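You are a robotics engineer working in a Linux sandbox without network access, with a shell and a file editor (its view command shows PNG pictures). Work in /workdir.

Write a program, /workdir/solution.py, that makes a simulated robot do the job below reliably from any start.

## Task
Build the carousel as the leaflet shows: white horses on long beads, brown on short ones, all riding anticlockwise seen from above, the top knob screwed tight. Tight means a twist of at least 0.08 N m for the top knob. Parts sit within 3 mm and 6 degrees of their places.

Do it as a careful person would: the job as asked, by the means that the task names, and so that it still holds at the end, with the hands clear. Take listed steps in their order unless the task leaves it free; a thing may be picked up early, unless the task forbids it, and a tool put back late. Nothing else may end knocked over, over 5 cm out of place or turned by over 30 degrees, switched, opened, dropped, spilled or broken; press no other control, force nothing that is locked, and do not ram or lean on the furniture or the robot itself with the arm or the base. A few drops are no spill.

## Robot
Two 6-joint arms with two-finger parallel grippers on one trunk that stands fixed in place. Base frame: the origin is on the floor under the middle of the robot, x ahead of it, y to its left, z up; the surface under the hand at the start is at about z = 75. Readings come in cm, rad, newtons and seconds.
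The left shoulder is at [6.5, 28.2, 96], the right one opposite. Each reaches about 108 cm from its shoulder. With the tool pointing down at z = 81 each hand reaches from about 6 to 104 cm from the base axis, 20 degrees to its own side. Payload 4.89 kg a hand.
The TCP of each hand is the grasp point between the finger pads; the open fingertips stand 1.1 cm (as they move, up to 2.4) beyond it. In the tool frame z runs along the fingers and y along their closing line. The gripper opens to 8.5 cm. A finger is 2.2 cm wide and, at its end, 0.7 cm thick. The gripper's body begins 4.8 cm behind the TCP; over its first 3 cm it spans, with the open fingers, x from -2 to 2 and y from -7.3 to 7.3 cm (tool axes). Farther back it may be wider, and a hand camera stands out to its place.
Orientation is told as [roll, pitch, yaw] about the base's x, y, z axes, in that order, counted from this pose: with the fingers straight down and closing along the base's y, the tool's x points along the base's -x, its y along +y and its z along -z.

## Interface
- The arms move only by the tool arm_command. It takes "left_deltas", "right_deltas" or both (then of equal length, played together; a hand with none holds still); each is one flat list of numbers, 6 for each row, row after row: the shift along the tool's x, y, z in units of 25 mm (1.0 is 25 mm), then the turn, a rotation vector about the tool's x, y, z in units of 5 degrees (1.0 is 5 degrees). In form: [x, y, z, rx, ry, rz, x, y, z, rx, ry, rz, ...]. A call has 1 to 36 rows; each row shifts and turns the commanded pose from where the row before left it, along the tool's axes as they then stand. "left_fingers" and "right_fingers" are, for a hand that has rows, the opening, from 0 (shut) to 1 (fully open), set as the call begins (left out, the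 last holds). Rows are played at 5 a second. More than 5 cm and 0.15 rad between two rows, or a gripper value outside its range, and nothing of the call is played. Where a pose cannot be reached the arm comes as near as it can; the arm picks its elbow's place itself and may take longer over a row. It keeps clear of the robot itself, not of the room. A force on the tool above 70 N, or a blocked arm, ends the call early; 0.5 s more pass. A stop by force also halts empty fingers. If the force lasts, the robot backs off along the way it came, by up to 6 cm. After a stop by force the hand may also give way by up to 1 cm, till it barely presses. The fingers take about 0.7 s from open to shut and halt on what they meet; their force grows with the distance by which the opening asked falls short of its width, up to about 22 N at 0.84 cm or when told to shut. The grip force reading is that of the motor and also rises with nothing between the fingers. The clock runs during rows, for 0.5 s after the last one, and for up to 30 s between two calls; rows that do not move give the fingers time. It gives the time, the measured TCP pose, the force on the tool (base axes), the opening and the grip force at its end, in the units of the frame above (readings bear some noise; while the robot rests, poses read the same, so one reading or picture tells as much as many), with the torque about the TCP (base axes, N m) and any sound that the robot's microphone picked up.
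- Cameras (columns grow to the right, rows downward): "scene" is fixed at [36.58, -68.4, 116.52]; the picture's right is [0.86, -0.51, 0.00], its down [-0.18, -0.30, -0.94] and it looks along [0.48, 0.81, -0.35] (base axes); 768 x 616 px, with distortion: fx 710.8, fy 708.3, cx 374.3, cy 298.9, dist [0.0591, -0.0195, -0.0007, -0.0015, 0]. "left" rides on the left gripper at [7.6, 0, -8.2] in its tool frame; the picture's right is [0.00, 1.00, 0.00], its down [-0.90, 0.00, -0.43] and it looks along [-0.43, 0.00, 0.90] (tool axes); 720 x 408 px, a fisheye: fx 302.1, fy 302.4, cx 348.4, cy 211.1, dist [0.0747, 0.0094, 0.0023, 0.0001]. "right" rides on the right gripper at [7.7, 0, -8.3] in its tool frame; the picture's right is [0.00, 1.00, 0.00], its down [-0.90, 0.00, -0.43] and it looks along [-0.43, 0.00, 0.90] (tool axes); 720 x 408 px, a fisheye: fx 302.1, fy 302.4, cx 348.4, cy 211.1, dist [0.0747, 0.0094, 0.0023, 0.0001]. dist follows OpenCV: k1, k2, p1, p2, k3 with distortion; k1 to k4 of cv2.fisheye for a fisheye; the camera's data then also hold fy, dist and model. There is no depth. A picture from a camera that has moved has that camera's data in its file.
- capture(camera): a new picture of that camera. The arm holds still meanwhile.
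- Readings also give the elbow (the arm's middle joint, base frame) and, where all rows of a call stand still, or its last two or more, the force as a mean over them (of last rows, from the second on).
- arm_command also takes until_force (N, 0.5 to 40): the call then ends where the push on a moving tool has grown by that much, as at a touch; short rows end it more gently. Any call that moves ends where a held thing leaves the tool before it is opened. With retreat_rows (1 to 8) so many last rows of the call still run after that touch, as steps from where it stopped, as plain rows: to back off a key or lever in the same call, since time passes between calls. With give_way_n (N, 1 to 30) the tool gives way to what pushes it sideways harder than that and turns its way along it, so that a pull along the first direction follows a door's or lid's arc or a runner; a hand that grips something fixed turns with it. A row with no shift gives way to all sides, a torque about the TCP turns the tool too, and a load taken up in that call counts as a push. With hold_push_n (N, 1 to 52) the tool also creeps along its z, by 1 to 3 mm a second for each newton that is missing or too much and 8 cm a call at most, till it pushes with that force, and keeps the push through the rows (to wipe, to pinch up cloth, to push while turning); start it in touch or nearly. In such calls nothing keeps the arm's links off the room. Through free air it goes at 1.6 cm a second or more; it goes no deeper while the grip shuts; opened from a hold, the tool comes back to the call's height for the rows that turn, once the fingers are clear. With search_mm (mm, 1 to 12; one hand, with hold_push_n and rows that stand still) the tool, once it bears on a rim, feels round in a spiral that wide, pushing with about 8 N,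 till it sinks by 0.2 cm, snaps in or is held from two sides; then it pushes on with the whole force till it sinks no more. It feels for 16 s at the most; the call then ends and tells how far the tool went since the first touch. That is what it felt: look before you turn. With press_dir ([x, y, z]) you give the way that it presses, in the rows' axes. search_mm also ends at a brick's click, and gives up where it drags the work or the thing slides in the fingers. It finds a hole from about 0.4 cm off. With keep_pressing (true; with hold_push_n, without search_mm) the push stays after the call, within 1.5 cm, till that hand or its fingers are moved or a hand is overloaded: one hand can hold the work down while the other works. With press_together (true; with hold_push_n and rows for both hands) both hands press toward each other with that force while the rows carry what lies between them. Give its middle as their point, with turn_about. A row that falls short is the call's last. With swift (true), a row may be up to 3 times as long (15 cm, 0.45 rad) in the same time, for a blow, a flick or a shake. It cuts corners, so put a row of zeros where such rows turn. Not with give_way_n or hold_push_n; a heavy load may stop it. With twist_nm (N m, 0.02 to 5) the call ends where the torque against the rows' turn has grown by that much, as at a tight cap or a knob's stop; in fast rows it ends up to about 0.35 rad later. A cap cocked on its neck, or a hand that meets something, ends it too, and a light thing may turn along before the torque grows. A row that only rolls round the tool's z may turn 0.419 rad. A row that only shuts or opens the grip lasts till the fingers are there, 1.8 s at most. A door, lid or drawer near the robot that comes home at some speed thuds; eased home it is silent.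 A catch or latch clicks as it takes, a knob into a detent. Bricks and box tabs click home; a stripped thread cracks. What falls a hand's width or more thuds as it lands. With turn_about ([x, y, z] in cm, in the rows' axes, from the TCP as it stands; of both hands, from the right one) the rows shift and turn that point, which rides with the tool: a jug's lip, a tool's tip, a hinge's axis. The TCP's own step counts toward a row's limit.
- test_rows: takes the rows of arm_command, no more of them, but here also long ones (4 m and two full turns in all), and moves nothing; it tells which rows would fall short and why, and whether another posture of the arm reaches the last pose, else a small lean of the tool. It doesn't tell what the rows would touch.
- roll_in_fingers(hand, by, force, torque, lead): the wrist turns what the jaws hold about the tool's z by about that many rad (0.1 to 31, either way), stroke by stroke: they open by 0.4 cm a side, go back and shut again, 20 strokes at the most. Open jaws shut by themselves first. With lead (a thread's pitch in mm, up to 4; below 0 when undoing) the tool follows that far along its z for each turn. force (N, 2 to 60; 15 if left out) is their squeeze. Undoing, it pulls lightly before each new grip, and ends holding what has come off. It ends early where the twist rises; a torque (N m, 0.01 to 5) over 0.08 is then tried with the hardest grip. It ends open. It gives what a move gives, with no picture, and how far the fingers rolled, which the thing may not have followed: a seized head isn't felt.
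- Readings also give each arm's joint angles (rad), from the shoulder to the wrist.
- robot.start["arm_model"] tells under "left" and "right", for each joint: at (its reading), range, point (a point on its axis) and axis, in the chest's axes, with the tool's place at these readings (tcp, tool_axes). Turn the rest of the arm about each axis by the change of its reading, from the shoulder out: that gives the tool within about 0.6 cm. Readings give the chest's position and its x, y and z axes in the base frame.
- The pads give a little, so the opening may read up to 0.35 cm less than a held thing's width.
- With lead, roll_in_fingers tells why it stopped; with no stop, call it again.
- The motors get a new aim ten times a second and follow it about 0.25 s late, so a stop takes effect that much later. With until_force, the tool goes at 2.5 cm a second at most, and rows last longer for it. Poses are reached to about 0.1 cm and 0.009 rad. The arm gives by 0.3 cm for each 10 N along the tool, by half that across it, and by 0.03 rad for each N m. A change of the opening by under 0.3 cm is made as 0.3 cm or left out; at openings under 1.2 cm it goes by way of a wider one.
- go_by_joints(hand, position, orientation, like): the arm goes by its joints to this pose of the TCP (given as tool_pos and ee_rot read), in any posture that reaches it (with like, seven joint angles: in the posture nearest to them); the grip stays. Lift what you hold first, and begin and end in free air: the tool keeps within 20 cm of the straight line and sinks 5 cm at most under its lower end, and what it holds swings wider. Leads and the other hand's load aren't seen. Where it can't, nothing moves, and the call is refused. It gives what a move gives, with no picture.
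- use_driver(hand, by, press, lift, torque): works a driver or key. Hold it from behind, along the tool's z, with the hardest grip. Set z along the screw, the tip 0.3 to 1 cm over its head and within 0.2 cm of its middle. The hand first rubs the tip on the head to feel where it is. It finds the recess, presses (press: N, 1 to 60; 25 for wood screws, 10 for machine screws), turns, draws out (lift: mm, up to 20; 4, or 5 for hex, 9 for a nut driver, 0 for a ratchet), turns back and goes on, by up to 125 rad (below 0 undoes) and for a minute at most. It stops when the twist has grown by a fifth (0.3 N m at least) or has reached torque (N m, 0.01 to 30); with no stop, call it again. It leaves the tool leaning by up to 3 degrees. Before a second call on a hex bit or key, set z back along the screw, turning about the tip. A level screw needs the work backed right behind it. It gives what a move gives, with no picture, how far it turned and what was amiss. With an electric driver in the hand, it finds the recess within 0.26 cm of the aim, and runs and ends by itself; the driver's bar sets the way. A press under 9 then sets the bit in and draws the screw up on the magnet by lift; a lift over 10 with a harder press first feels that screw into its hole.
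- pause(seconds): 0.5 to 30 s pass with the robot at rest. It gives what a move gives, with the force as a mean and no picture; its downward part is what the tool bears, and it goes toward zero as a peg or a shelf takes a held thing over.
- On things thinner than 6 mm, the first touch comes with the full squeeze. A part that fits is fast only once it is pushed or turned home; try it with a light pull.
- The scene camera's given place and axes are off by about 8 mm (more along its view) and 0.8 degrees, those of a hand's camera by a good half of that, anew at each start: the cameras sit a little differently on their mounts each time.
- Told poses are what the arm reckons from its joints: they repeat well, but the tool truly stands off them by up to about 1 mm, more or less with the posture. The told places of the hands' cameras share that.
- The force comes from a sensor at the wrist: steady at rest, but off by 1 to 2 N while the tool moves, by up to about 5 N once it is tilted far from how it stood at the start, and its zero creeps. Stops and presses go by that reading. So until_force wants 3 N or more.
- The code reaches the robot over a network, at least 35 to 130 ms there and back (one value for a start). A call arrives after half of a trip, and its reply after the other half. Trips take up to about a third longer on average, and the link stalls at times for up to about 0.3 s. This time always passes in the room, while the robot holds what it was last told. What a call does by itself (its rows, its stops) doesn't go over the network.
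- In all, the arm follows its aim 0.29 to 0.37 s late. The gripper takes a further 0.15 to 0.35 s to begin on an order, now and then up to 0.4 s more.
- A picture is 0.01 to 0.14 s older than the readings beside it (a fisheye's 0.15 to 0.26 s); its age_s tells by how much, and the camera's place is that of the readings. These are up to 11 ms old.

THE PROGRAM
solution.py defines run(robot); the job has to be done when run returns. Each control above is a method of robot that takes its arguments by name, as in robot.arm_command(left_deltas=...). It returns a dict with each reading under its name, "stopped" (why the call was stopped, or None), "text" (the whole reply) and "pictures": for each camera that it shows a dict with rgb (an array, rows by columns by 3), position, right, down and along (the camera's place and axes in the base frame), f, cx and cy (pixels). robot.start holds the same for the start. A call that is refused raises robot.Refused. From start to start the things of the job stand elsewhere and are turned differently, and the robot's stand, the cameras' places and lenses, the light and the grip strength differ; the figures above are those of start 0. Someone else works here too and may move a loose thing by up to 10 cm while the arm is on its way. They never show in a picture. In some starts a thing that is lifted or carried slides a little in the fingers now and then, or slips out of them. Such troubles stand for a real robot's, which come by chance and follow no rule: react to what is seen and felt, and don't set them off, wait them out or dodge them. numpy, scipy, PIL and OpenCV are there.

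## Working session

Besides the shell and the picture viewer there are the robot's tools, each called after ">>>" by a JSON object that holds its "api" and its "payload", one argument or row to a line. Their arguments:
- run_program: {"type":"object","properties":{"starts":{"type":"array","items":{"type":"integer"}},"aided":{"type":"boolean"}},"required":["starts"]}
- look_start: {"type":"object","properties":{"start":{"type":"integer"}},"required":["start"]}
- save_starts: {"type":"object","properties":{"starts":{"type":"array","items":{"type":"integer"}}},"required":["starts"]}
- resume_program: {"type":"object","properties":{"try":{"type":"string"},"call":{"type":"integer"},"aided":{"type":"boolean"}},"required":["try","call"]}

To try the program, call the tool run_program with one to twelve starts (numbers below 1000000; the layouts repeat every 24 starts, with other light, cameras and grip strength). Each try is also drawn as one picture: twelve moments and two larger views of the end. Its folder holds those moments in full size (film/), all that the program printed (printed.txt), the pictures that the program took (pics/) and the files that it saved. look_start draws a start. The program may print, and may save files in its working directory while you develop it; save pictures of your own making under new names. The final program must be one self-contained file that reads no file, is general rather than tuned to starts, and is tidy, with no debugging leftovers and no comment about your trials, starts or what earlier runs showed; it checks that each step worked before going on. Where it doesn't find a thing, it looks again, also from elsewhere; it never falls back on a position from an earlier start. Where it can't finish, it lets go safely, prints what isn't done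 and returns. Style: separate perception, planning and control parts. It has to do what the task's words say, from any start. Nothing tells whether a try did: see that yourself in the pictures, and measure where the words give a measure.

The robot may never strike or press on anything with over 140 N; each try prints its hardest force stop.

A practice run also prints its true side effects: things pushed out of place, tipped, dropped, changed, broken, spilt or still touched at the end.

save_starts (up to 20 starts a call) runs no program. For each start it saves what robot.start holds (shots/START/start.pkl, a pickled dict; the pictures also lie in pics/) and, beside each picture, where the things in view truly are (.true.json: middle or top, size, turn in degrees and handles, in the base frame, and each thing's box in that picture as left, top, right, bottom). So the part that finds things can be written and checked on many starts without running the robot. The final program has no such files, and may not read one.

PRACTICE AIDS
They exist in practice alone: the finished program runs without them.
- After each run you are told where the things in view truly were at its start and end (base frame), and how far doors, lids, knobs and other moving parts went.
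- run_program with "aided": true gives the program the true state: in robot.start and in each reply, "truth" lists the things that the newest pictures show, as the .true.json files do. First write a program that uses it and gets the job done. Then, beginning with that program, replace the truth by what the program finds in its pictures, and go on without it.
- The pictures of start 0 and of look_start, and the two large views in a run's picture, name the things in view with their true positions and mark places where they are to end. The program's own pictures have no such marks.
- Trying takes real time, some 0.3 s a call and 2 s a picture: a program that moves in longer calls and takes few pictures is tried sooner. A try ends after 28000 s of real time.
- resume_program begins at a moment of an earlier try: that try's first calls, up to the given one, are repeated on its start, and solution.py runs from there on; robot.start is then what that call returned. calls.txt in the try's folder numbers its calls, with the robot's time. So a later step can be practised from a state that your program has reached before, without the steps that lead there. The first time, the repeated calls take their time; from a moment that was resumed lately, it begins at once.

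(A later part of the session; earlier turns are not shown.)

>>> {"api": "run_program", "payload": {
  "starts": [96,101,104,102,97,103,116]
}}

```text
start 96: the program ran to its end; ended at 1423 s after 787 calls; force stops 0; side effects: none; picture: runs/022_start96/film.png
truly, at the start (base frame, cm): carousel deck middle [89.3, 34.7, 77.6], turned 143.0 degrees; centre column middle [66.6, 23.4, 80.1], turned -167.0 degrees; striped canopy middle [86.5, -23.0, 78.1], turned -90.0 degrees; carousel pole middle [74.0, 29.5, 81.2], turned -90.0 degrees; long bead middle [98.9, 11.5, 76.5], turned 108.0 degrees; carousel horse middle [71.8, -3.9, 78.7], turned 84.0 degrees; carousel pole middle [74.0, 24.5, 81.2], turned -90.0 degrees; short bead middle [98.1, -11.5, 75.7], turned -91.0 degrees; carousel horse middle [79.9, 16.2, 78.7], turned -61.0 degrees; carousel pole middle [74.0, 19.5, 81.2], turned -90.0 degrees; long bead middle [64.3, -25.3, 77.4], turned 178.0 degrees; carousel horse middle [66.4, 8.9, 78.7], turned -15.0 degrees; carousel pole middle [74.0, 14.5, 81.2], turned -90.0 degrees; short bead middle [69.6, 2.6, 76.6], turned -30.0 degrees; carousel horse middle [67.7, 15.1, 78.7], turned 40.0 degrees; top knob middle [74.0, -26.5, 77.8], turned -90.0 degrees
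truly, at the end (base frame, cm): carousel deck middle [84.8, 4.5, 79.8], turned -1.0 degrees; centre column middle [84.8, 4.5, 85.7], turned -136.0 degrees; striped canopy middle [84.8, 4.5, 90.9], turned -82.0 degrees; carousel horse middle [81.1, 0.8, 84.6], turned -45.0 degrees; carousel pole middle [88.4, 0.7, 84.2], turned 34.0 degrees; short bead middle [81.2, 8.2, 81.0], turned -81.0 degrees; carousel horse middle [88.4, 0.8, 83.0], turned 46.0 degrees; carousel pole middle [81.0, 0.9, 84.2], turned -48.0 degrees; long bead middle [81.0, 0.9, 81.8], turned 35.0 degrees; carousel horse middle [88.3, 8.2, 84.6], turned 131.0 degrees; carousel pole middle [81.2, 8.2, 84.2], turned 175.0 degrees; carousel horse middle [81.1, 8.1, 83.0], turned -137.0 degrees; top knob middle [84.8, 4.5, 95.1], turned 87.0 degrees
The carousel is built and its knob is tight.

start 101: the program ran to its end; ended at 1628 s after 861 calls; force stops 0; side effects: none; picture: runs/022_start101/film.png
truly, at the start (base frame, cm): carousel deck middle [91.5, 27.0, 77.6], turned -90.0 degrees; centre column middle [69.6, 14.6, 80.1], turned -151.0 degrees; striped canopy middle [91.5, -28.0, 78.1], turned -90.0 degrees; carousel pole middle [79.0, 24.5, 81.2], turned -90.0 degrees; long bead middle [83.6, -11.3, 77.4], turned 110.0 degrees; carousel horse middle [101.6, 12.0, 77.8], turned 95.0 degrees; carousel pole middle [79.0, 19.5, 81.2], turned -90.0 degrees; short bead middle [73.4, -7.2, 76.6], turned -152.0 degrees; carousel horse middle [77.9, -5.7, 78.7], turned 83.0 degrees; carousel pole middle [79.0, 14.5, 81.2], turned -90.0 degrees; long bead middle [70.1, -23.1, 77.4], turned -124.0 degrees; carousel horse middle [74.3, 2.0, 78.7], turned -37.0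 degrees; carousel pole middle [79.0, 9.5, 81.2], turned -90.0 degrees; short bead middle [89.3, -12.8, 76.6], turned 112.0 degrees; carousel horse middle [69.3, -11.6, 78.7], turned 22.0 degrees; top knob middle [79.0, -31.5, 77.8], turned -90.0 degrees
truly, at the end (base frame, cm): carousel deck middle [89.9, -0.5, 79.8], turned 83.0 degrees; centre column middle [89.9, -0.5, 85.7], turned -173.0 degrees; striped canopy middle [89.8, -0.5, 90.9], turned -87.0 degrees; carousel pole middle [93.9, 2.8, 84.2], turned -31.0 degrees; long bead middle [93.9, 2.8, 81.8], turned 38.0 degrees; carousel horse middle [85.8, -3.8, 84.6], turned -52.0 degrees; carousel pole middle [93.1, -4.5, 84.2], turned -107.0 degrees; short bead middle [86.6, 3.6, 81.0], turned -158.0 degrees; carousel horse middle [86.5, 3.6, 83.0], turned -144.0 degrees; carousel pole middle [85.8, -3.7, 84.2], turned 176.0 degrees; long bead middle [85.7, -3.7, 81.8], turned 99.0 degrees; carousel horse middle [93.8, 2.9, 84.6], turned 127.0 degrees; carousel pole middle [86.6, 3.6, 84.2], turned 165.0 degrees; short bead middle [93.1, -4.5, 81.0], turned -81.0 degrees; carousel horse middle [93.2, -4.4, 83.0], turned 37.0 degrees; top knob middle [89.8, -0.5, 95.1], turned -75.0 degrees
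The carousel is built and its knob is tight.

start 104: the program ran to its end; ended at 2006 s after 986 calls; force stops 0; side effects: none; picture: runs/022_start104/film.png
truly, at the start (base frame, cm): carousel deck middle [91.5, 22.0, 77.6], turned -90.0 degrees; centre column middle [71.8, 22.2, 80.1], turned 52.0 degrees; striped canopy middle [91.5, -33.0, 78.1], turned -90.0 degrees; carousel pole middle [79.0, 19.5, 81.2], turned -90.0 degrees; long bead middle [73.4, -4.6, 77.4], turned 107.0 degrees; carousel horse middle [72.2, -20.6, 78.7], turned -155.0 degrees; carousel pole middle [79.0, 14.5, 81.2], turned -90.0 degrees; short bead middle [83.2, 4.6, 76.6], turned 123.0 degrees; carousel horse middle [98.5, -17.6, 78.7], turned -145.0 degrees; carousel pole middle [79.0, 9.5, 81.2], turned -90.0 degrees; long bead middle [79.0, -30.5, 77.4], turned -90.0 degrees; carousel horse middle [103.5, -5.5, 77.8], turned 91.0 degrees; carousel pole middle [79.0, 4.5, 81.2], turned -90.0 degrees; short bead middle [69.5, -4.1, 76.6], turned -77.0 degrees; carousel horse middle [74.3, 13.6, 78.7], turned -114.0 degrees; top knob middle [79.0, -36.5, 77.8], turned -90.0 degrees
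truly, at the end (base frame, cm): carousel deck middle [90.0, -5.5, 79.8], turned 1.0 degrees; centre column middle [89.9, -5.4, 85.7], turned -39.0 degrees; striped canopy middle [91.5, -33.0, 78.1], turned -90.0 degrees; carousel pole middle [93.6, -9.1, 84.2], turned -56.0 degrees; long bead middle [86.2, -1.9, 81.8], turned 21.0 degrees; carousel horse middle [93.7, -9.0, 84.6], turned 51.0 degrees; carousel pole middle [86.2, -1.9, 84.2], turned 87.0 degrees; short bead middle [86.3, -9.1, 81.0], turned -79.0 degrees; carousel horse middle [98.5, -17.6, 78.7], turned -145.0 degrees; carousel pole middle [93.6, -1.8, 84.2], turned 172.0 degrees; long bead middle [93.6, -9.1, 81.8], turned 113.0 degrees; carousel horse middle [71.4, -16.1, 77.6], turned -144.0 degrees; carousel pole middle [86.2, -9.1, 84.2], turned 76.0 degrees; short bead middle [93.6, -1.8, 81.0], turned -172.0 degrees; carousel horse middle [86.3, -9.3, 83.0], turned -39.0 degrees; top knob middle [79.0, -36.5, 77.8], turned -90.0 degrees
Stopped: a part is no longer where it was seen. Not done: the horses, the canopy, the top knob, screwing the knob tight.

start 102: the program ran to its end; ended at 1985 s after 933 calls; force stops 0; side effects: none; picture: runs/022_start102/film.png
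truly, at the start (base frame, cm): carousel deck middle [90.8, 22.9, 77.6], turned 106.0 degrees; centre column middle [67.4, 24.8, 80.1], turned 79.0 degrees; striped canopy middle [86.5, -33.0, 78.1], turned -90.0 degrees; carousel pole middle [74.0, 19.5, 81.2], turned -90.0 degrees; long bead middle [72.5, -9.6, 77.4], turned 19.0 degrees; carousel horse middle [65.9, -6.0, 78.7], turned -107.0 degrees; carousel pole middle [74.0, 14.5, 81.2], turned -90.0 degrees; short bead middle [78.1, -18.9, 76.6], turned 170.0 degrees; carousel horse middle [89.9, -22.0, 78.7], turned -5.0 degrees; carousel pole middle [74.0, 9.5, 81.2], turned -90.0 degrees; long bead middle [74.0, -30.5, 77.4], turned -90.0 degrees; carousel horse middle [64.3, 5.8, 78.7], turned 106.0 degrees; carousel pole middle [74.0, 4.5, 81.2], turned -90.0 degrees; short bead middle [73.0, -13.6, 76.6], turned -119.0 degrees; carousel horse middle [69.3, 16.2, 78.7], turned -118.0 degrees; top knob middle [74.0, -36.5, 77.8], turned -90.0 degrees
truly, at the end (base frame, cm): carousel deck middle [85.0, -5.3, 80.4], turned 90.0 degrees; centre column middle [85.4, -5.8, 86.3], turned -154.0 degrees; striped canopy middle [86.5, -33.0, 78.1], turned -90.0 degrees; carousel pole middle [74.0, 19.5, 81.2], turned -90.0 degrees; long bead middle [72.5, -9.6, 77.4], turned 19.0 degrees; carousel horse middle [65.9, -6.0, 78.7], turned -107.0 degrees; carousel pole middle [74.0, 14.5, 81.2], turned -90.0 degrees; short bead middle [78.1, -18.9, 76.6], turned 170.0 degrees; carousel horse middle [89.9, -22.0, 78.7], turned -5.0 degrees; carousel pole middle [74.0, 9.5, 81.2], turned -90.0 degrees; long bead middle [74.0, -30.5, 77.4], turned -90.0 degrees; carousel horse middle [64.3, 5.8, 78.7], turned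 106.0 degrees; carousel pole middle [74.0, 4.5, 81.2], turned -90.0 degrees; short bead middle [73.0, -13.6, 76.6], turned -119.0 degrees; carousel horse middle [69.3, 16.2, 78.7], turned -118.0 degrees; top knob middle [74.0, -36.5, 77.8], turned -90.0 degrees
Stopped: no column is to be seen. Not done: the column, the poles, the beads, the horses, the canopy, the top knob, screwing the knob tight.

start 97: the program ran to its end; ended at 1497 s after 780 calls; force stops 0; side effects: none; picture: runs/022_start97/film.png
truly, at the start (base frame, cm): carousel deck middle [86.5, 27.0, 77.6], turned -90.0 degrees; centre column middle [64.6, 14.3, 80.1], turned 176.0 degrees; striped canopy middle [86.5, -28.0, 78.1], turned -90.0 degrees; carousel pole middle [74.0, 24.5, 81.2], turned -90.0 degrees; long bead middle [92.6, -16.6, 77.4], turned 76.0 degrees; carousel horse middle [66.3, -7.0, 78.7], turned 37.0 degrees; carousel pole middle [74.0, 19.5, 81.2], turned -90.0 degrees; short bead middle [66.3, -1.4, 76.6], turned 136.0 degrees; carousel horse middle [86.1, -15.2, 78.7], turned 29.0 degrees; carousel pole middle [74.0, 14.5, 81.2], turned -90.0 degrees; long bead middle [74.0, -25.5, 77.4], turned -90.0 degrees; carousel horse middle [67.1, 8.1, 78.7], turned -34.0 degrees; carousel pole middle [74.0, 9.5, 81.2], turned -90.0 degrees; short bead middle [97.6, -10.5, 75.7], turned -68.0 degrees; carousel horse middle [91.8, 11.5, 78.7], turned -109.0 degrees; top knob middle [64.7, -29.8, 77.3], turned -100.0 degrees
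truly, at the end (base frame, cm): carousel deck middle [84.9, -0.4, 79.8], turned 86.0 degrees; centre column middle [84.9, -0.4, 85.7], turned -179.0 degrees; striped canopy middle [84.9, -0.4, 90.9], turned -83.0 degrees; carousel pole middle [88.8, 3.0, 84.2], turned 112.0 degrees; long bead middle [88.8, 2.9, 81.8], turned 7.0 degrees; carousel horse middle [81.1, -3.8, 84.6], turned -49.0 degrees; carousel pole middle [88.3, -4.3, 84.2], turned -100.0 degrees; short bead middle [81.5, 3.5, 81.0], turned 133.0 degrees; carousel horse middle [81.4, 3.3, 83.0], turned -138.0 degrees; carousel pole middle [80.9, -3.8, 84.2], turned 176.0 degrees; long bead middle [80.9, -3.8, 81.8], turned -75.0 degrees; carousel horse middle [88.7, 3.0, 84.6], turned 130.0 degrees; carousel pole middle [81.5, 3.5, 84.2], turned 172.0 degrees; short bead middle [88.3, -4.4, 81.0], turned 101.0 degrees; carousel horse middle [88.4, -4.3, 83.0], turned 39.0 degrees; top knob middle [84.9, -0.4, 95.1], turned -134.0 degrees
The carousel is built and its knob is tight.

start 103: the program ran to its end; ended at 1704 s after 884 calls; force stops 0; side effects: none; picture: runs/022_start103/film.png
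truly, at the start (base frame, cm): carousel deck middle [86.5, 22.0, 77.6], turned -90.0 degrees; centre column middle [70.3, 10.7, 80.1], turned -63.0 degrees; striped canopy middle [86.5, -33.0, 78.1], turned -90.0 degrees; carousel pole middle [74.0, 19.5, 81.2], turned -90.0 degrees; long bead middle [96.2, -12.8, 76.5], turned 97.0 degrees; carousel horse middle [68.0, -17.4, 78.7], turned 33.0 degrees; carousel pole middle [74.0, 14.5, 81.2], turned -90.0 degrees; short bead middle [97.1, -17.2, 75.8], turned 96.0 degrees; carousel horse middle [67.3, -23.9, 78.7], turned 7.0 degrees; carousel pole middle [74.0, 9.5, 81.2], turned -90.0 degrees; long bead middle [65.3, -33.1, 77.4], turned -59.0 degrees; carousel horse middle [98.5, 7.0, 75.7], turned -118.0 degrees; carousel pole middle [74.0, 4.5, 81.2], turned -90.0 degrees; short bead middle [89.3, 4.9, 76.6], turned 155.0 degrees; carousel horse middle [70.7, -10.3, 78.7], turned -136.0 degrees; top knob middle [74.0, -36.5, 77.8], turned -90.0 degrees
truly, at the end (base frame, cm): carousel deck middle [84.9, -5.6, 79.8], turned 168.0 degrees; centre column middle [84.9, -5.6, 85.7], turned 156.0 degrees; striped canopy middle [84.9, -5.6, 90.9], turned -87.0 degrees; carousel pole middle [89.2, -2.8, 84.2], turned -39.0 degrees; long bead middle [87.7, -10.0, 81.8], turned -49.0 degrees; carousel horse middle [87.7, -10.0, 84.6], turned 36.0 degrees; carousel pole middle [80.5, -8.5, 84.2], turned 166.0 degrees; short bead middle [89.3, -2.8, 81.0], turned -3.0 degrees; carousel horse middle [89.2, -2.8, 83.0], turned 123.0 degrees; carousel pole middle [82.1, -1.3, 84.2], turned 167.0 degrees; long bead middle [82.0, -1.3, 81.8], turned 101.0 degrees; carousel horse middle [82.0, -1.3, 84.6], turned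 -147.0 degrees; carousel pole middle [87.7, -10.0, 84.2], turned -159.0 degrees; short bead middle [80.5, -8.4, 81.0], turned -177.0 degrees; carousel horse middle [80.5, -8.6, 83.0], turned -60.0 degrees; top knob middle [84.9, -5.6, 95.1], turned 129.0 degrees
The carousel is built and its knob is tight.

start 116: the program ran to its end; ended at 1711 s after 907 calls; force stops 0; side effects: none; picture: runs/022_start116/film.png
truly, at the start (base frame, cm): carousel deck middle [89.4, 34.0, 77.6], turned -179.0 degrees; centre column middle [65.8, 20.8, 80.1], turned 101.0 degrees; striped canopy middle [86.5, -23.0, 78.1], turned -90.0 degrees; carousel pole middle [74.0, 29.5, 81.2], turned -90.0 degrees; long bead middle [70.0, -8.7, 77.4], turned -57.0 degrees; carousel horse middle [96.5, 6.5, 77.8], turned 77.0 degrees; carousel pole middle [74.0, 24.5, 81.2], turned -90.0 degrees; short bead middle [96.8, -5.6, 75.8], turned 84.0 degrees; carousel horse middle [69.3, -1.4, 78.7], turned 63.0 degrees; carousel pole middle [74.0, 19.5, 81.2], turned -90.0 degrees; long bead middle [74.0, -20.5, 77.4], turned -90.0 degrees; carousel horse middle [87.0, 21.6, 78.7], turned 169.0 degrees; carousel pole middle [74.0, 14.5, 81.2], turned -90.0 degrees; short bead middle [68.5, 4.7, 76.6], turned 150.0 degrees; carousel horse middle [98.2, 17.1, 75.7], turned -102.0 degrees; top knob middle [74.0, -26.5, 77.8], turned -90.0 degrees
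truly, at the end (base frame, cm): carousel deck middle [84.8, 4.5, 79.8], turned -3.0 degrees; centre column middle [84.8, 4.5, 85.7], turned 162.0 degrees; striped canopy middle [84.8, 4.5, 90.9], turned -70.0 degrees; long bead middle [80.8, 1.0, 81.8], turned -60.0 degrees; carousel horse middle [88.5, 7.9, 84.6], turned 131.0 degrees; carousel pole middle [88.2, 0.6, 84.2], turned 32.0 degrees; short bead middle [81.3, 8.3, 81.0], turned 140.0 degrees; carousel horse middle [81.2, 8.2, 83.0], turned -138.0 degrees; carousel pole middle [80.9, 1.1, 84.2], turned 158.0 degrees; long bead middle [88.7, 7.9, 81.8], turned -172.0 degrees; carousel horse middle [80.9, 1.0, 84.6], turned -46.0 degrees; carousel pole middle [81.3, 8.4, 84.2], turned 169.0 degrees; carousel horse middle [88.3, 0.7, 83.0], turned 42.0 degrees; top knob middle [84.8, 4.5, 95.1], turned 124.0 degrees
The carousel is built and its knob is tight.
```

```bash
cd /workdir && head -120 runs/022_start102/log.txt | cut -c1-190
```

```text
      .1 l t 1.5 n 4 [ 57.96  34.06 107.98] e [-0.04  0.06 -0.02] F [0.2 0.  0.4] 0.02 w 8.52   
      .2 r t 3.4 n 6 [ 58.03 -34.02 108.  ] e [ 0.03 -0.02 -0.  ] F [-0.7  0.2 -0.5] 0.01 w 8.52   
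      .3 l t 5.9 n 5 [ 68.01  21.99 105.97] e [ 0.01 -0.01 -0.03] F [ 0.4 -0.3 -0.5] 0.0 w 8.52 left_fing  
   LOOK 0 call 5 cpu 1 
      .6 l t 10.9 n 12 [ 75.97  23.94 101.01] e [-0.03 -0.06  0.01] F [ 0.5 -0.3  0. ] 0.0 w 8.52 left_fing  
   LOOK 1 call 8 cpu 1 
      .9 l t 19.5 n 34 [ 74.03  28.02 101.02] e [0.03 0.02 0.02] F [ 0.9 -0.8  0.1] 0.04 w 8.52 left_fing  
   LOOK 2 call 11 cpu 1 
      .12 l t 22.0 n 4 [ 87.99  23.93 100.03] e [-0.01 -0.07  0.03] F [ 1.  -1.3  0.4] 0.08 w 8.52 left_fing  
   LOOK 3 call 14 cpu 1 
      .15 l t 24.9 n 5 [ 81.89   7.03 100.91] e [-0.11  0.03 -0.09] F [ 1.3 -0.5 -0.1] -0.03 w 8.52 left_fing  
   LOOK 4 call 17 cpu 1 
      .18 l t 29.7 n 15 [ 52.97  38.99 107.95] e [-0.03 -0.01 -0.05] F [ 0.8 -1.1 -0.3] 0.06 w 8.52   
      .19 r t 32.1 n 5 [ 67.93 -21.89 105.96] e [-0.07  0.11 -0.04] F [-0.6  0.  -0.1] -0.01 w 8.52 right_fin  
   LOOK 5 call 21 cpu 2 
      .22 r t 36.2 n 12 [ 76.07 -24.03 100.98] e [ 0.07 -0.03 -0.02] F [-1.4 -0.2  0.6] 0.0 w 8.52 right_fin  
   LOOK 6 call 24 cpu 2 
      .25 r t 44.8 n 34 [ 73.96 -28.   101.  ] e [-0.04  0.    0.  ] F [-2.1  0.3 -0.9] -0.04 w 8.52 right_fin  
   LOOK 7 call 27 cpu 2 
      .28 r t 47.5 n 5 [ 87.98 -24.06 100.07] e [-0.02 -0.06  0.07] F [-3.3 -1.1 -1.3] 0.01 w 8.52 right_fin  
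   LOOK 8 call 30 cpu 2 
      .31 r t 50.3 n 5 [ 82.02  -6.97 101.08] e [0.02 0.03 0.08] F [-2.9 -1.9 -1.6] 0.02 w 8.52 right_fin  
   LOOK 9 call 33 cpu 2 
      .34 r t 55.1 n 15 [ 53.01 -39.09 107.79] e [ 0.01 -0.09 -0.21] F [-1.7  0.  -1.4] 0.01 w 8.52   
leaflet [sup 0.93 n 765] [103.21  -1.85  75.9 ] 1.6188296226088974
   cand deck 0.23 0.79 1246.0 [90.83 22.82 77.59] 1.0
   cand canopy 0.24 0.8 594.0 [ 86.49 -33.11  78.08] 1.0
   cand column 0.63 0.87 279.0 [67.47 24.76 80.09] 1.0
   cand pole 0.52 0.73 271.0 [74.08 14.48 81.19] 1.0
   cand pole 0.45 0.63 254.5 [74.06  9.45 81.19] 1.0
   cand pole 0.45 0.71 233.5 [74.07 19.44 81.2 ] 1.0
   cand pole 0.39 0.84 188.0 [74.06  4.48 81.18] 1.0
   cand white horse 0.45 0.68 400.0 [64.34  5.83 78.69] 1.0
   cand white horse 0.28 0.68 433.5 [65.83 -6.01 78.7 ] 1.0
   cand brown horse 0.44 0.73 458.0 [ 89.95 -22.08  78.69] 1.0
   cand brown horse 0.4 0.73 467.5 [69.39 16.13 78.7 ] 1.0
   cand knob 0.55 0.69 181.0 [ 73.97 -36.61  77.79] 1.0
   cand long bead 0.64 0.8 184.5 [72.47 -9.71 77.4 ] 1.0
   cand long bead 0.63 0.75 178.0 [ 73.99 -30.61  77.39] 1.0
   cand short bead 0.71 0.68 179.5 [ 78.02 -19.01  76.61] 1.0
   cand short bead 0.56 0.63 181.5 [ 72.96 -13.69  76.6 ] 1.0
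WORLD call 34 [85.   -5.53 75.9 ] deck [90.8 22.8 77.6]; canopy [ 86.5 -33.1  78.1]; column [67.5 24.8 80.1]; pole [74.1 14.5 81.2]; pole [74.1  9.5 81.2]; pole [74.1 19.4 81.2]; pole [74.1 
WORLD call 34 [85.   -5.53 75.9 ] deck [90.8 22.8 77.6]; canopy [ 86.5 -33.1  78.1]; column [67.5 24.8 80.1]; pole [74.1 14.5 81.2]; pole [74.1  9.5 81.2]; pole [74.1 19.4 81.2]; pole [74.1 
FETCH deck [90.83 22.82 77.59] left (-36, 50) w 3.2 open 4.7 cost 0.6 [-1.54  1.12  4.08]
      .35 l t 78.9 n 15 [88.44 24.67 83.36] e [ 0.01  0.11 -0.11] F [ 1.5 -1.5  0.2] 0.05 w 4.72 left_fing  
   LOOK 10 call 37 cpu 22 
   examine deck [sup 0.67 n 286] [ 0.   -0.04 -0.04]
   near pole [sup 0.00 n 0]
      .38 l t 81.0 n 1 [88.47 24.55 83.47] e [0.04 0.03 0.04] F [ 1.  -0.9 -0.5] 0.02 w 4.72   
      .39 l t 83.7 n 10 [89.99 23.41 79.33] e [ 0.02  0.01 -0.03] F [ 1.7 -1.2  0.8] 0.04 w 4.72 until_for  
      .40 l t 85.6 n 1 [89.99 23.41 79.33] e [ 0.02  0.   -0.02] F [ 1.3 -1.2  0.8] 0.03 w 3.35 left_fing  
      .41 l t 86.8 n 3 [89.98 23.41 81.95] e [0. 0. 0.] F [ 1.4 -1.2 -0.9] 0.02 w 3.35   
LINE UP deck None (-55, 50) cost 1.0 open 4.8 [-1.1   1.56  4.07] 8
      .42 l t 89.2 n 8 [77.31  5.33 98.55] e [-0.03  0.   -0.03] F [ 1.5 -1.4 -0.8] -0.04 w 3.35   
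   LOOK 11 call 44 cpu 23 
   held deck [sup 0.65 n 344] [ 0.04 -0.03 -0.13] [-0.25 -0.17 -0.09]
   spindle [sup 0.51 n 62] [85.05 -5.52 94.1 ]
      .45 l t 93.5 n 12 [84.38 -4.58 98.3 ] e [-0.02  0.08 -0.01] F [ 1.5 -1.5 -0.3] -0.01 w 3.35   
      .46 l t 94.4 n 1 [84.38 -4.63 97.95] e [-0.02  0.03 -0.01] F [ 1.6 -1.4  0.1] -0.06 w 3.35   
      .47 l t 98.6 n 18 [84.38 -4.64 95.94] e [-0.01  0.01  0.03] F [ 2.1 -1.8  0.1] -0.07 w 3.35 until_for  
   peck [ 0. -0.  0.] depth 1.76 [-0.01  0.01 -1.76]
      .48 l t 104.9 n 28 [84.3  -4.68 82.04] e [-0.1  -0.02  0.03] F [ 1.3 -1.4 -0.2] -0.01 w 3.35 until_for  
      .49 l t 105.7 n 1 [84.4  -4.68 81.97] e [-0.04 -0.03 -0.03] F [ 0.3 -1.3  0.3] -0.05 w 3.35   
      .50 l t 107.6 n 6 [84.41 -4.68 81.8 ] e [ 0.01 -0.02  0.29] F [ 1.5 -1.8  0.2] -0.07 w 3.35 until_for  the left forearm leant on something, up to 17 N
   home [ 0.01 -0.02  0.09]
      .51 l t 108.9 n 1 [84.46 -4.69 81.92] e [ 0.06 -0.03  0.36] F [ 1.6 -1.2  0.7] -0.05 w 4.76 left_fing  the left forearm leant on something, up to 20 N
      .52 l t 110.3 n 4 [83.29 -3.14 85.56] e [-0.02 -0.04 -0.13] F [ 2.  -1.5 -0.3] -0.09 w 4.76   the left forearm leant on something, up to 20 N
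   LOOK 12 call 54 cpu 23 
   deck [sup 0.75 n 233] [85.11 -5.59 77.98] 0.576572410797418
   seated deck [sup 0.77 n 231] [ 0.01 -0.01 -0.17] [ 0.02 -0.33  0.  ]
WORLD call 54 [85.11 -5.59 75.9 ] canopy [ 86.5 -33.1  78.1]; column [67.5 24.8 80.1]; pole [74.1 14.5 81.2]; pole [74.1  9.5 81.2]; pole [74.1 19.4 81.2]; pole [74.1  4.5 81.2]; white horse
FETCH column [67.47 24.76 80.09] left (-180, 30) w 2.7 open 4.2 cost 0.2 [ 1.16 -0.    4.35]
      .55 l t 119.0 n 32 [69.48 24.79 88.33] e [0.12 0.03 0.04] F [-0.1 -0.7  0.9] -0.06 w 4.16 left_fing  
   LOOK 13 call 57 cpu 23 
   examine column [sup 0.77 n 63] [-0.04  0.03  0.01]
   near pole [sup 0.00 n 0]
   near pole [sup 0.00 n 0]
      .58 l t 121.2 n 1 [69.31 24.77 88.21] e [-0.01 -0.02 -0.09] F [ 0.3 -0.3  0.3] -0.04 w 4.16   
      .59 l t 123.6 n 9 [68.17 24.79 83.91] e [ 0.01  0.   -0.04] F [ 0.2 -0.3  0.3] -0.04 w 4.16 until_for  
      .60 l t 125.5 n 1 [68.17 24.79 83.92] e [ 0.01  0.   -0.02] F [0.2 0.  0.6] -0.03 w 2.76 left_fing  
      .61 l t 126.8 n 3 [68.16 24.8  86.57] e [-0.    0.01  0.03] F [ 0.2  0.  -0.4] -0.02 w 2.76   
LINE UP column None (-42, 30) cost 0.3 open 4.2 [-0.86  0.77  4.35] 8
      .62 l t 132.9 n 27 [ 80.74  -1.65 103.1 ] e [ 0.03  0.02 -0.02] F [ 0.8 -0.1 -0.7] 0.0 w 2.76   
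   LOOK 14 call 64 cpu 24 
   held column [sup 0.70 n 73] [-0.19 -0.07  0.09] [-0.41  0.01  0.03]
   spindle [sup 0.58 n 28] [85.05 -5.54 94.1 ]
      .65 l t 135.4 n 3 [ 84.33  -4.87 102.63] e [-0.01  0.06  0.  ] F [ 0.7 -0.9 -1. ] 0.03 w 2.76   
      .66 l t 136.2 n 1 [ 84.39  -4.91 102.24] e [ 0.05  0.02 -0.04] F [ 0.4 -0.2 -0.6] 0.02 w 2.76   
      .67 l t 137.1 n 1 [ 84.41  -4.91 102.31] e [0.12 0.04 0.  ] F [ 0.8 -0.8 -0.4] 0.01 w 2.76   
      .68 l t 137.9 n 1 [ 84.26  -4.95 102.29] e [0.03 0.01 0.02] F [ 1.2 -0.6 -0.8] -0.02 w 2.76   
      .69 l t 138.8 n 1 [ 84.27  -4.95 102.28] e [-0.03 -0.01  0.02] F [ 1.2 -0.6 -0.8] -0.01 w 2.76   
      .70 l t 142.5 n 18 [ 84.33  -4.94 100.86] e [0.03 0.   0.65] F [ 1.6 -1.  -0.3] 0.0 w 2.76 until_for stopped in row 16 (left hand): the force on the tool changed by as muc 
   peck [ 0. -0.  0.] depth 1.16 [ 0.03 -0.01 -1.16]
      .71 l t 143.3 n 1 [ 84.28  -4.94 102.33] e [-0.05  0.    0.05] F [ 0.1 -0.9 -0.2] 0.04 w 2.76   
      .72 l t 144.2 n 1 [ 84.45  -5.02 102.3 ] e [0.   0.   0.02] F [ 0.3 -1.3 -1. ] 0.06 w 2.76   
      .73 l t 145.0 n 1 [ 84.5   -4.94 102.31] e [-0.    0.04  0.05] F [ 0.7 -0.9 -0.3] 0.02 w 2.76   
      .74 l t 145.9 n 1 [ 84.42  -5.04 102.32] e [-0.08 -0.02  0.09] F [ 0.6 -0.7  0.2] 0.02 w 2.76   
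      .75 l t 146.8 n 1 [ 84.58  -4.97 102.18] e [ 0.01 -0.01 -0.03] F [ 0.9 -1.3 -0.2] 0.05 w 2.76   
      .76 l t 151.0 n 18 [ 84.55  -4.93 100.14] e [-0.02  0.03 -0.01] F [ 0.3 -0.4  0.3] 0.02 w 2.76 until_for  
   peck [ 0.1  -0.09  0.  ] depth 1.89 [ 0.15 -0.04 -1.89]
      .77 l t 154.1 n 21 [84.41 -4.93 94.7 ] e [ 0.07 -0.    4.97] F [ 0.3 -0.6  1.2] -0.01 w 0.96 until_for stopped in row 13 (left hand): the held thing left the tool; the comma 
      .78 l t 154.9 n 1 [84.41 -4.93 94.7 ] e [0. 0. 0.] F [ 0.9 -0.9  0.4] -0.01 w 0.96 left_fing  
   home [ 0.07 -0.    5.27]
      .79 l t 155.8 n 1 [84.51 -5.   94.84] e [ 0.05 -0.03 -0.16] F [ 0.9 -0.9 -3. ] 0.01 w 0.96   
      .80 l t 157.1 n 11 [84.45 -4.96 94.68] e [0.05 0.01 4.95] F [ 0.4 -0.6  0.4] -0.03 w 0.96 until_for stopped in row 4 (left hand): the force on the tool changed by as much 
   home [0.05 0.01 5.25]
      .81 l t 157.9 n 1 [84.38 -4.92 94.87] e [-0.01  0.   -0.11] F [ 1.8 -1.2 -2.7] -0.03 w 0.96   
      .82 l t 159.4 n 11 [84.39 -4.96 94.67] e [ 0.05 -0.02  4.94] F [ 0.3 -1.2 -0.1] 0.01 w 0.96 until_for stopped in row 3 (left hand): the force on the tool changed by as much 
   home [ 0.05 -0.02  5.24]
      .83 l t 160.3 n 1 [84.38 -4.95 94.86] e [ 0.06  0.01 -0.11] F [ 0.9 -0.5 -3. ] -0.01 w 0.96   
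      .84 l t 161.5 n 11 [84.31 -4.94 94.68] e [ 0.04 -0.    4.95] F [ 0.6 -0.8 -0.6] -0.01 w 0.96 until_for stopped in row 3 (left hand): the force on the tool changed by as much 
   home [ 0.04 -0.    5.25]
      .85 l t 162.3 n 1 [84.28 -5.02 94.87] e [ 0.02 -0.03 -0.11] F [ 0.5 -1.4 -3.8] 0.06 w 0.96   
      .86 l t 164.6 n 8 [ 84.32  -4.98 102.6 ] e [-0.02 -0.05 -0.03] F [ 1.  -0.6 -3.5] -0.02 w 0.96   
   leeway 0.5
LINE UP column None (-42, 30) cost 1.0 open 2.4 [-0.85  0.78  4.35] 8
      .87 l t 165.9 n 3 [ 80.5   -1.53 103.06] e [ 0.01 -0.01  0.03] F [ 1.  -1.3 -3. ] 0.03 w 0.96   
   LOOK 15 call 89 cpu 24 
   held column [sup 0.15 n 53] [-0.05  0.02 -0.02] [0.95 0.2  0.01]
   slid? [sup 0.31 n 36] [-0.07  0.11 -0.07] [1.01 3.38 0.03]
```

```bash
cd /workdir && for s in 96 101 104 102 97 103 116; do echo "== $s"; grep "TROUBLE\|STRAIGHTEN\|TWIST\|ROUND\|HEADING\|leeway\|Traceback\|RIGHT " runs/022_start$s/log.txt | cut -c1-125; done
```

```text
== 96
ROUND 4 [-0.22  0.29 -0.03  0.01  0.01  0.01 -0.02 -0.  ] [0.85 3.06 4.75 0.11]
RIGHT 0 left (-36, 45) cost 1.2 [-0.22  0.29  0.  ]
HEADING 2 ('left', (-47, 50), np.float64(0.5164634466351736))
   STRAIGHTEN 7.224188649055628
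ROUND 4 [-0.15  0.12 -0.09 -0.08 -0.08  0.08  0.07  0.09] [0.88 2.09 3.72 1.73]
   TWIST [0.13 0.1  0.11 0.06 0.19 0.17] [-0.02 -0.03 -0.01 -0.01 -0.02 -0.02] 0.15083333333333335
== 101
TROUBLE Mislaid a part is no longer where it was seen
ROUND 4 [-0.    0.07 -0.44 -0.33  0.02 -0.18  0.02  0.03] [0.72 1.32 6.02 0.08]
RIGHT 1 right (60, 45) cost 1.2 [-0.44 -0.33  0.  ]
HEADING 2 ('left', (-49, 50), np.float64(0.5082160854331199))
   STRAIGHTEN 8.498990602408478
ROUND 4 [-0.06  0.04  0.05 -0.03  0.01 -0.    0.02  0.08] [0.84 1.74 1.71 2.18]
   TWIST [0.24 0.2  0.2  0.17 0.3  0.26] [0.04 0.03 0.03 0.03 0.02 0.04] 0.2008333333333333
== 104
TROUBLE Mislaid the white horse slipped out of the fingers
TROUBLE Mislaid a part is no longer where it was seen
TROUBLE Mislaid a part is no longer where it was seen
TROUBLE Mislaid a part is no longer where it was seen
TROUBLE Mislaid a part is no longer where it was seen
TROUBLE Mislaid a part is no longer where it was seen
TROUBLE Mislaid a part is no longer where it was seen
TROUBLE Mislaid a part is no longer where it was seen
Traceback (most recent call last):
== 102
   leeway 0.5
   leeway 0.5
   leeway 0.5
   leeway 0.5
   leeway 0.5
   leeway 0.5
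   leeway 0.5
   leeway 0.5
   leeway 0.5
TROUBLE Trouble the column doesn't go on
TROUBLE Mislaid no column is to be seen
TROUBLE Mislaid no column is to be seen
TROUBLE Mislaid no column is to be seen
TROUBLE Mislaid no column is to be seen
TROUBLE Mislaid no column is to be seen
TROUBLE Mislaid no column is to be seen
TROUBLE Mislaid no column is to be seen
TROUBLE Mislaid no column is to be seen
TROUBLE Mislaid no column is to be seen
TROUBLE Mislaid no column is to be seen
TROUBLE Mislaid no column is to be seen
Traceback (most recent call last):
== 97
ROUND 4 [-0.13  0.14 -0.26 -0.49 -0.01 -0.18  0.26 -0.14] [0.17 1.39 0.58 0.19]
RIGHT 1 right (60, 45) cost 1.2 [-0.26 -0.49  0.  ]
ROUND 4 [-0.19  0.21 -0.06 -0.11 -0.01 -0.19  0.21 -0.13] [0.44 2.27 0.89 0.24]
   TWIST [0.15 0.08 0.11 0.08 0.29 0.14] [-0.02 -0.03 -0.03 -0.02 -0.02 -0.02] 0.17833333333333334
== 103
TROUBLE Mislaid a part is no longer where it was seen
ROUND 4 [-0.39 -0.22  0.29 -0.4   0.13  0.09 -0.61  0.34] [2.48 0.44 0.19 2.79]
RIGHT 0 right (48, 45) cost 1.3 [-0.39 -0.22  0.  ]
RIGHT 1 left (-60, 45) cost 1.2 [ 0.29 -0.4   0.  ]
RIGHT 3 right (-12, 45) cost 1.1 [-0.61  0.34  0.  ]
ROUND 4 [-0.09 -0.08  0.03 -0.01  0.08  0.1  -0.06  0.  ] [2.93 0.01 0.37 2.53]
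   TWIST [0.11 0.06 0.13 0.07 0.26 0.22] [-0.03 -0.03 -0.02 -0.04 -0.03 -0.04] 0.2016666666666667
== 116
TROUBLE Mislaid a part is no longer where it was seen
TROUBLE Mislaid the brown horse slipped out of the fingers
ROUND 4 [-0.3   0.17 -0.48 -0.29 -0.05 -0.17 -0.04 -0.01] [2.12 0.57 0.56 0.63]
RIGHT 0 left (-36, 45) cost 1.2 [-0.3   0.17  0.  ]
RIGHT 1 right (60, 45) cost 1.2 [-0.48 -0.29  0.  ]
ROUND 4 [-0.15  0.13 -0.02 -0.02 -0.04 -0.19 -0.03 -0.  ] [2.02 1.22 0.16 0.29]
   TWIST [0.21 0.16 0.33 0.28 0.3  0.25] [-0.03 -0.01 -0.02 -0.05 -0.03 -0.03] 0.31833333333333336
```

```bash
cd /workdir && n=$(grep -n "slipped out" runs/022_start104/log.txt | head -1 | cut -d: -f1); sed -n "$((n-32)),$((n+130))p" runs/022_start104/log.txt | grep -v "^      \.[0-9]* . t .*_fing  $" | cut -c1-210
```

```text
   cand pole 0.45 0.75 264.5 [78.92 14.5  81.19] 1.0
   cand pole 0.42 0.7 229.0 [78.96  9.49 81.19] 1.0
   cand pole 0.42 0.8 232.5 [78.93 19.47 81.19] 1.0
   cand pole 0.31 0.23 229.0 [ 79.35 -35.88  81.2 ] 1.0
   cand pole 0.29 0.76 230.0 [78.96  4.5  81.19] 1.0
   cand white horse 0.5 0.75 442.0 [ 72.15 -20.57  78.69] 1.0
   cand white horse 0.36 0.72 444.0 [103.46  -5.56  77.8 ] 1.0
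   cand brown horse 0.5 0.77 441.0 [ 98.47 -17.61  78.7 ] 1.0
   cand brown horse 0.48 0.72 489.5 [74.29 13.67 78.69] 1.0
   cand knob 0.49 0.77 175.5 [ 78.98 -36.59  77.8 ] 1.0
   cand long bead 0.64 0.84 190.0 [73.36 -4.61 77.39] 1.0
   cand long bead 0.62 0.86 166.5 [ 78.97 -30.53  77.4 ] 1.0
   cand short bead 0.71 0.66 174.5 [83.15  4.61 76.59] 1.0
   cand short bead 0.65 0.79 182.0 [69.49 -4.1  76.6 ] 1.0
WORLD call 34 [89.96 -5.53 75.9 ] deck [91.4 22.  77.6]; canopy [ 91.5 -33.1  78.1]; column [71.8 22.2 80.1]; pole [78.9 14.5 81.2]; pole [79.   9.5 81.2]; pole [78.9 19.5 81.2]; pole [79.   4.5 81.2]; white ho
WORLD call 34 [89.96 -5.53 75.9 ] deck [91.4 22.  77.6]; canopy [ 91.5 -33.1  78.1]; column [71.8 22.2 80.1]; pole [78.9 14.5 81.2]; pole [79.   9.5 81.2]; pole [78.9 19.5 81.2]; pole [79.   4.5 81.2]; white ho
FETCH white horse [103.46  -5.56  77.8 ] right (-134, -50) w 2.2 open 3.5 cost 2.2 [-1.52 -1.16  4.07]
      .35 r t 79.1 n 28 [101.05  -5.13  84.55] e [ 0.02 -0.06 -0.09] F [-0.6 -1.2  1.1] 0.04 w 3.56 right_fin  
   LOOK 10 call 37 cpu 20 
   examine white horse [sup 0.71 n 268] [0.   0.06 0.02]
   near brown horse [sup 0.00 n 0]
      .38 r t 81.3 n 1 [101.06  -5.02  84.67] e [ 0.02 -0.01  0.01] F [-0.5 -0.9  0.9] 0.02 w 3.56   
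      .39 r t 84.0 n 10 [102.52  -3.93  80.53] e [-0.04 -0.08 -0.06] F [-0.9 -2.1  1.5] 0.13 w 3.56 until_for  
      .40 r t 85.0 n 1 [102.53  -3.79  80.51] e [-0.06  0.   -0.12] F [ 0.3 -2.   1.3] 0.17 w 3.56   
      .41 r t 86.5 n 1 [102.54  -3.77  80.6 ] e [-0.04  0.02 -0.01] F [ 0.  -1.1  0.4] 0.09 w 2.31 right_fin  
      .42 r t 87.8 n 3 [102.57  -3.85  83.14] e [-0.   -0.06 -0.07] F [-0.7 -0.4 -0.3] -0.04 w 2.31   
   LOOK 11 call 44 cpu 20 
   held white horse [sup 0.55 n 329] [-0.01  0.05  0.07] [ 0.09  1.19 -0.96]
   slid? [sup 0.55 n 327] [-0.01  0.05  0.07] [ 0.17  1.24 -0.98]
ASIDE white horse [ 69.96 -12.53  75.9 ] (-45, -51) cost 1.7
      .45 r t 96.5 n 35 [ 68.23 -13.43  97.62] e [-0.01 -0.07 14.16] F [-0.2  0.5 -1.9] 0.05 w 0.0  stopped in row 29 (right hand): the held thing left the tool; the comm heard: thud
      .46 r t 97.5 n 1 [ 68.22 -13.42  97.62] e [-0.01  0.01  0.  ] F [-0.6  0.3 -1.2] -0.01 w 0.0 right_fin  
TROUBLE Mislaid the white horse slipped out of the fingers
      .48 r t 106.8 n 39 [ 52.99 -38.95 108.05] e [-0.01  0.05  0.05] F [-0.2  0.4  1. ] -0.05 w 0.0   
   LOOK 12 call 51 cpu 22 
   LOOK 13 call 54 cpu 22 
   LOOK 14 call 57 cpu 22 
   LOOK 15 call 60 cpu 22 
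   LOOK 16 call 63 cpu 22 
      .64 l t 135.6 n 15 [ 53.16  39.18 107.9 ] e [ 0.16  0.18 -0.1 ] F [-0.8 -0.1  1.4] 0.03 w 8.53   
      .65 r t 141.0 n 23 [ 65.   -20.84 106.15] e [-0.05 -0.05 -0.03] F [-0.5  0.6  0. ] 0.0 w 8.53 right_fin  
   LOOK 17 call 67 cpu 22 
      .68 r t 145.2 n 11 [ 75.74 -21.84 103.55] e [ 0.03 -0.07 -0.08] F [-0.5  0.9 -0.3] 0.0 w 8.53 right_fin  
   LOOK 18 call 70 cpu 22 
      .71 r t 153.7 n 33 [ 70.52 -28.25 101.02] e [-0.    0.07  0.01] F [-0.2  0.3  0.6] -0.04 w 8.53 right_fin  
   LOOK 19 call 73 cpu 22 
      .74 r t 156.6 n 4 [ 83.82 -26.86 100.15] e [-0.07  0.   -0.02] F [-1.  -0.1  0.7] -0.05 w 8.53 right_fin  
   LOOK 20 call 76 cpu 22 
      .77 r t 159.7 n 5 [ 79.26  -9.99 101.47] e [0.01 0.02 0.07] F [-0.1 -0.7  1.3] 0.03 w 8.53 right_fin  
   LOOK 21 call 79 cpu 22 
      .80 r t 164.1 n 13 [ 52.95 -38.94 108.04] e [-0.05  0.06  0.04] F [-0.3  0.9  1.1] -0.06 w 8.53   
leaflet [sup 0.94 n 644] [107.36  -3.72  75.9 ] -2.108096098003487
   cand deck 0.27 0.8 1113.5 [91.41 21.96 77.59] 1.0
   cand canopy 0.24 0.77 600.0 [ 91.51 -33.04  78.07] 1.0
   cand column 0.63 0.96 279.5 [71.75 22.18 80.09] 1.0
   cand pole 0.47 0.78 274.5 [78.94 14.45 81.19] 1.0
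   cand pole 0.4 0.83 173.5 [78.91 19.48 81.19] 1.0
   cand pole 0.35 0.76 235.0 [78.94  9.49 81.18] 1.0
   cand pole 0.33 0.16 272.0 [ 78.92 -35.96  81.2 ] 1.0
   cand pole 0.25 0.72 235.5 [78.96  4.48 81.19] 1.0
   cand white horse 0.43 0.72 415.5 [ 72.19 -20.66  78.7 ] 1.0
   cand white horse 0.37 0.34 499.0 [ 73.69 -16.81  78.56] 0.98
   cand white horse 0.31 0.2 449.5 [ 68.39 -10.1   76.65] 0.0
   cand white horse 0.3 0.25 433.5 [68.38 -0.96 76.37] 0.18
   cand white horse 0.23 0.14 447.5 [67.78 -7.83 76.65] 0.0
   cand brown horse 0.5 0.69 446.0 [74.28 13.64 78.68] 1.0
   cand brown horse 0.48 0.69 407.5 [ 98.44 -17.61  78.69] 1.0
   cand knob 0.45 0.77 152.0 [ 78.96 -36.6   77.8 ] 1.0
   cand long bead 0.65 0.89 174.0 [73.38 -4.62 77.4 ] 1.0
   cand long bead 0.62 0.82 160.0 [ 78.97 -30.54  77.4 ] 1.0
   cand short bead 0.7 0.77 179.0 [83.16  4.6  76.59] 1.0
   cand short bead 0.66 0.74 173.0 [69.48 -4.12 76.6 ] 1.0
WORLD call 80 [89.96 -5.53 75.9 ] deck [91.4 22.  77.6]; canopy [ 91.5 -33.   78.1]; column [71.8 22.2 80.1]; pole [78.9 14.4 81.2]; pole [78.9 19.5 81.2]; pole [78.9  9.5 81.2]; pole [79.   4.5 81.2]; white ho
   LOOK 22 call 83 cpu 39 
   LOOK 23 call 86 cpu 39 
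   LOOK 24 call 89 cpu 39 
   LOOK 25 call 92 cpu 39 
   LOOK 26 call 95 cpu 39 
      .96 l t 210.1 n 14 [ 53.19  39.14 107.94] e [ 0.19  0.14 -0.06] F [0.2 0.  1.8] -0.02 w 8.53   
      .97 r t 215.2 n 22 [ 66.23 -24.59 108.29] e [-0.01 -0.01 -0.02] F [-0.2  0.1 -1. ] -0.01 w 8.53 right_fin  
   LOOK 27 call 99 cpu 39 
      .100 r t 219.7 n 13 [ 71.32 -26.18 101.09] e [ 0.03 -0.07 -0.04] F [-0.1  0.4  0.4] -0.01 w 8.53 right_fin  
   LOOK 28 call 102 cpu 39 
      .103 r t 228.6 n 35 [ 73.91 -26.98 103.34] e [-0.02  0.04  0.08] F [-0.5  0.4  1. ] -0.04 w 8.53 right_fin  
   LOOK 29 call 105 cpu 39 
      .106 r t 231.5 n 4 [ 84.78 -20.7  100.57] e [-0.03 -0.02 -0.09] F [-0.2 -0.7  1.1] 0.05 w 8.53 right_fin  
   LOOK 30 call 108 cpu 39 
      .109 r t 234.4 n 5 [ 79.36  -5.11 101.14] e [ 0.04 -0.04 -0.01] F [-0.8 -0.8  0. ] 0.0 w 8.53 right_fin  
   LOOK 31 call 111 cpu 39 
      .112 r t 239.2 n 15 [ 53.1  -39.17 107.89] e [ 0.1  -0.17 -0.11] F [ 0.  -0.3  0.2] 0.01 w 8.53   
leaflet [sup 0.97 n 655] [107.39  -3.76  75.9 ] -2.0236756813888674
   cand deck 0.29 0.81 1258.0 [91.38 21.97 77.58] 1.0
   cand canopy 0.25 0.82 626.0 [ 91.51 -33.05  78.09] 1.0
   cand column 0.68 0.98 276.5 [71.75 22.2  80.09] 1.0
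   cand pole 0.49 0.78 250.5 [78.95 14.49 81.19] 1.0
   cand pole 0.43 0.75 200.0 [78.89 19.51 81.19] 1.0
   cand pole 0.37 0.2 87.0 [ 79.42 -35.83  81.1 ] 0.99
   cand pole 0.37 0.78 195.5 [78.98  9.44 81.19] 1.0
   cand pole 0.28 0.8 161.0 [78.98  4.49 81.19] 1.0
   cand white horse 0.46 0.77 472.5 [ 72.19 -20.67  78.7 ] 1.0
   cand white horse 0.4 0.35 407.5 [ 73.23 -16.64  78.7 ] 1.0
   cand white horse 0.35 0.2 479.0 [ 68.34 -10.06  76.65] 0.0
   cand white horse 0.33 0.24 439.0 [68.56 -0.88 76.65] 0.0
   cand brown horse 0.53 0.72 415.0 [ 98.48 -17.62  78.71] 1.0
   cand brown horse 0.52 0.71 430.5 [74.29 13.66 78.68] 1.0
   cand knob 0.49 0.81 141.0 [ 78.97 -36.6   77.8 ] 1.0
   cand long bead 0.68 0.86 163.5 [73.38 -4.62 77.4 ] 1.0
   cand long bead 0.67 0.92 151.0 [ 78.97 -30.55  77.4 ] 1.0
   cand short bead 0.74 0.78 169.5 [83.16  4.57 76.6 ] 1.0
   cand short bead 0.7 0.73 167.5 [69.49 -4.13 76.6 ] 1.0
WORLD call 112 [89.96 -5.53 75.9 ] deck [91.4 22.  77.6]; canopy [ 91.5 -33.1  78.1]; column [71.7 22.2 80.1]; pole [78.9 14.5 81.2]; pole [78.9 19.5 81.2]; pole [79.   9.4 81.2]; pole [79.   4.5 81.2]; white h
FETCH deck [91.38 21.97 77.58] left (-24, 50) w 3.2 open 4.7 cost 0.6 [0.  0.  4.5]
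   LOOK 32 call 115 cpu 55 
   examine deck [sup 0.68 n 216] [ 0.03 -0.02 -0.02]
   near column [sup 0.00 n 0]
   near pole [sup 0.00 n 0]
   near pole [sup 0.00 n 0]
   near brown horse [sup 0.00 n 0]
      .116 l t 261.5 n 1 [90.46 22.45 83.84] e [ 0.03  0.06 -0.02] F [-1.5  0.5  2.9] 0.01 w 4.73   
      .117 l t 264.2 n 9 [90.47 22.44 79.37] e [0.04 0.05 0.01] F [-0.6  0.4  2.8] -0.02 w 4.73 until_for  
      .119 l t 267.1 n 3 [90.48 22.4  81.94] e [ 0.03 -0.01 -0.02] F [-0.9  0.2  2. ] 0.01 w 3.17   
LINE UP deck None (-63, 50) cost 1.1 open 4.6 [-0.85  1.71  4.07] 8
      .120 l t 269.5 n 8 [84.04  6.37 98.6 ] e [0.04 0.03 0.  ] F [-2.1  0.2  1.3] 0.2 w 3.17   
   LOOK 33 call 122 cpu 56 
   held deck [sup 0.66 n 292] [-0.05 -0.11 -0.2 ] [-0.56  0.07 -0.76]
   spindle [sup 0.65 n 62] [89.88 -5.46 94.1 ]
      .123 l t 273.9 n 12 [89.47 -4.46 98.43] e [ 0.03 -0.03  0.02] F [-2.  -0.1  1.2] 0.23 w 3.17   
      .124 l t 274.9 n 1 [89.42 -4.38 98.09] e [-0.02  0.05  0.03] F [-2.   0.5  1.3] 0.19 w 3.17   
      .125 l t 275.8 n 1 [89.5  -4.47 98.05] e [ 0.05 -0.01  0.02] F [-2.4 -0.1  0.9] 0.25 w 3.17   
      .126 l t 276.8 n 1 [89.42 -4.41 98.  ] e [ 0.03 -0.01 -0.04] F [-2.1  0.3  0.9] 0.2 w 3.17   
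      .127 l t 280.8 n 18 [89.39 -4.38 96.46] e [-0.01  0.02  0.48] F [-1.4 -0.7  2.7] 0.22 w 3.17 until_for stopped in row 17 (left hand): the force on the tool changed by as muc 
   peck [ 0. -0.  0.] depth 1.34 [-0.04  0.03 -1.34]
      .128 l t 281.7 n 1 [89.38 -4.29 98.09] e [-0.01  0.09  0.03] F [-2.6  0.2  0.7] 0.24 w 3.17   
      .129 l t 282.6 n 1 [89.49 -4.48 98.02] e [-0.01  0.07 -0.04] F [-2.4  0.1  0.8] 0.23 w 3.17   
      .130 l t 283.6 n 1 [89.48 -4.63 98.07] e [-0.04 -0.01 -0.02] F [-2.4  0.3  0.4] 0.23 w 3.17   
      .131 l t 284.5 n 1 [89.6  -4.53 98.06] e [ 0.04  0.02 -0.02] F [-2.2  0.4  0.6] 0.21 w 3.17   
      .132 l t 285.4 n 1 [89.49 -4.55 98.1 ] e [0.01 0.03 0.02] F [-1.4  0.1  0.6] 0.14 w 3.17   
      .133 l t 289.8 n 18 [89.47 -4.49 96.05] e [-0.01  0.08  0.02] F [-2.9 -0.9  1.7] 0.33 w 3.17 until_for  
   peck [ 0.06 -0.13  0.  ] depth 1.76 [ 0.02 -0.06 -1.76]
      .134 l t 296.1 n 28 [89.44 -4.4  82.17] e [0.   0.03 0.06] F [-2.2 -0.9  2. ] 0.22 w 3.17 until_for  
      .135 l t 298.1 n 6 [89.47 -4.4  81.62] e [0.03 0.03 0.01] F [-2.2 -0.1  1. ] 0.24 w 3.17 until_for  
   home [ 0.03  0.03 -0.19]
      .137 l t 301.1 n 4 [88.64 -2.7  85.72] e [0.04 0.01 0.03] F [-2.4  0.2  2. ] 0.24 w 4.55   
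   LOOK 34 call 139 cpu 56 
   deck [sup 0.77 n 244] [89.93 -5.4  77.94] 0.150502308464737
   seated deck [sup 0.79 n 246] [ 0.01 -0.01 -0.24] [-0.08  0.03 -0.06]
WORLD call 139 [89.93 -5.4  75.9 ] canopy [ 91.5 -33.1  78.1]; column [71.7 22.2 80.1]; pole [78.9 14.5 81.2]; pole [78.9 19.5 81.2]; pole [79.   9.4 81.2]; pole [79.   4.5 81.2]; white horse [ 72.2 -20.7  78.7
FETCH column [71.75 22.2  80.09] left (-180, 30) w 2.7 open 4.2 cost 0.2 [ 1.16 -0.    4.35]
   LOOK 35 call 142 cpu 57 
```

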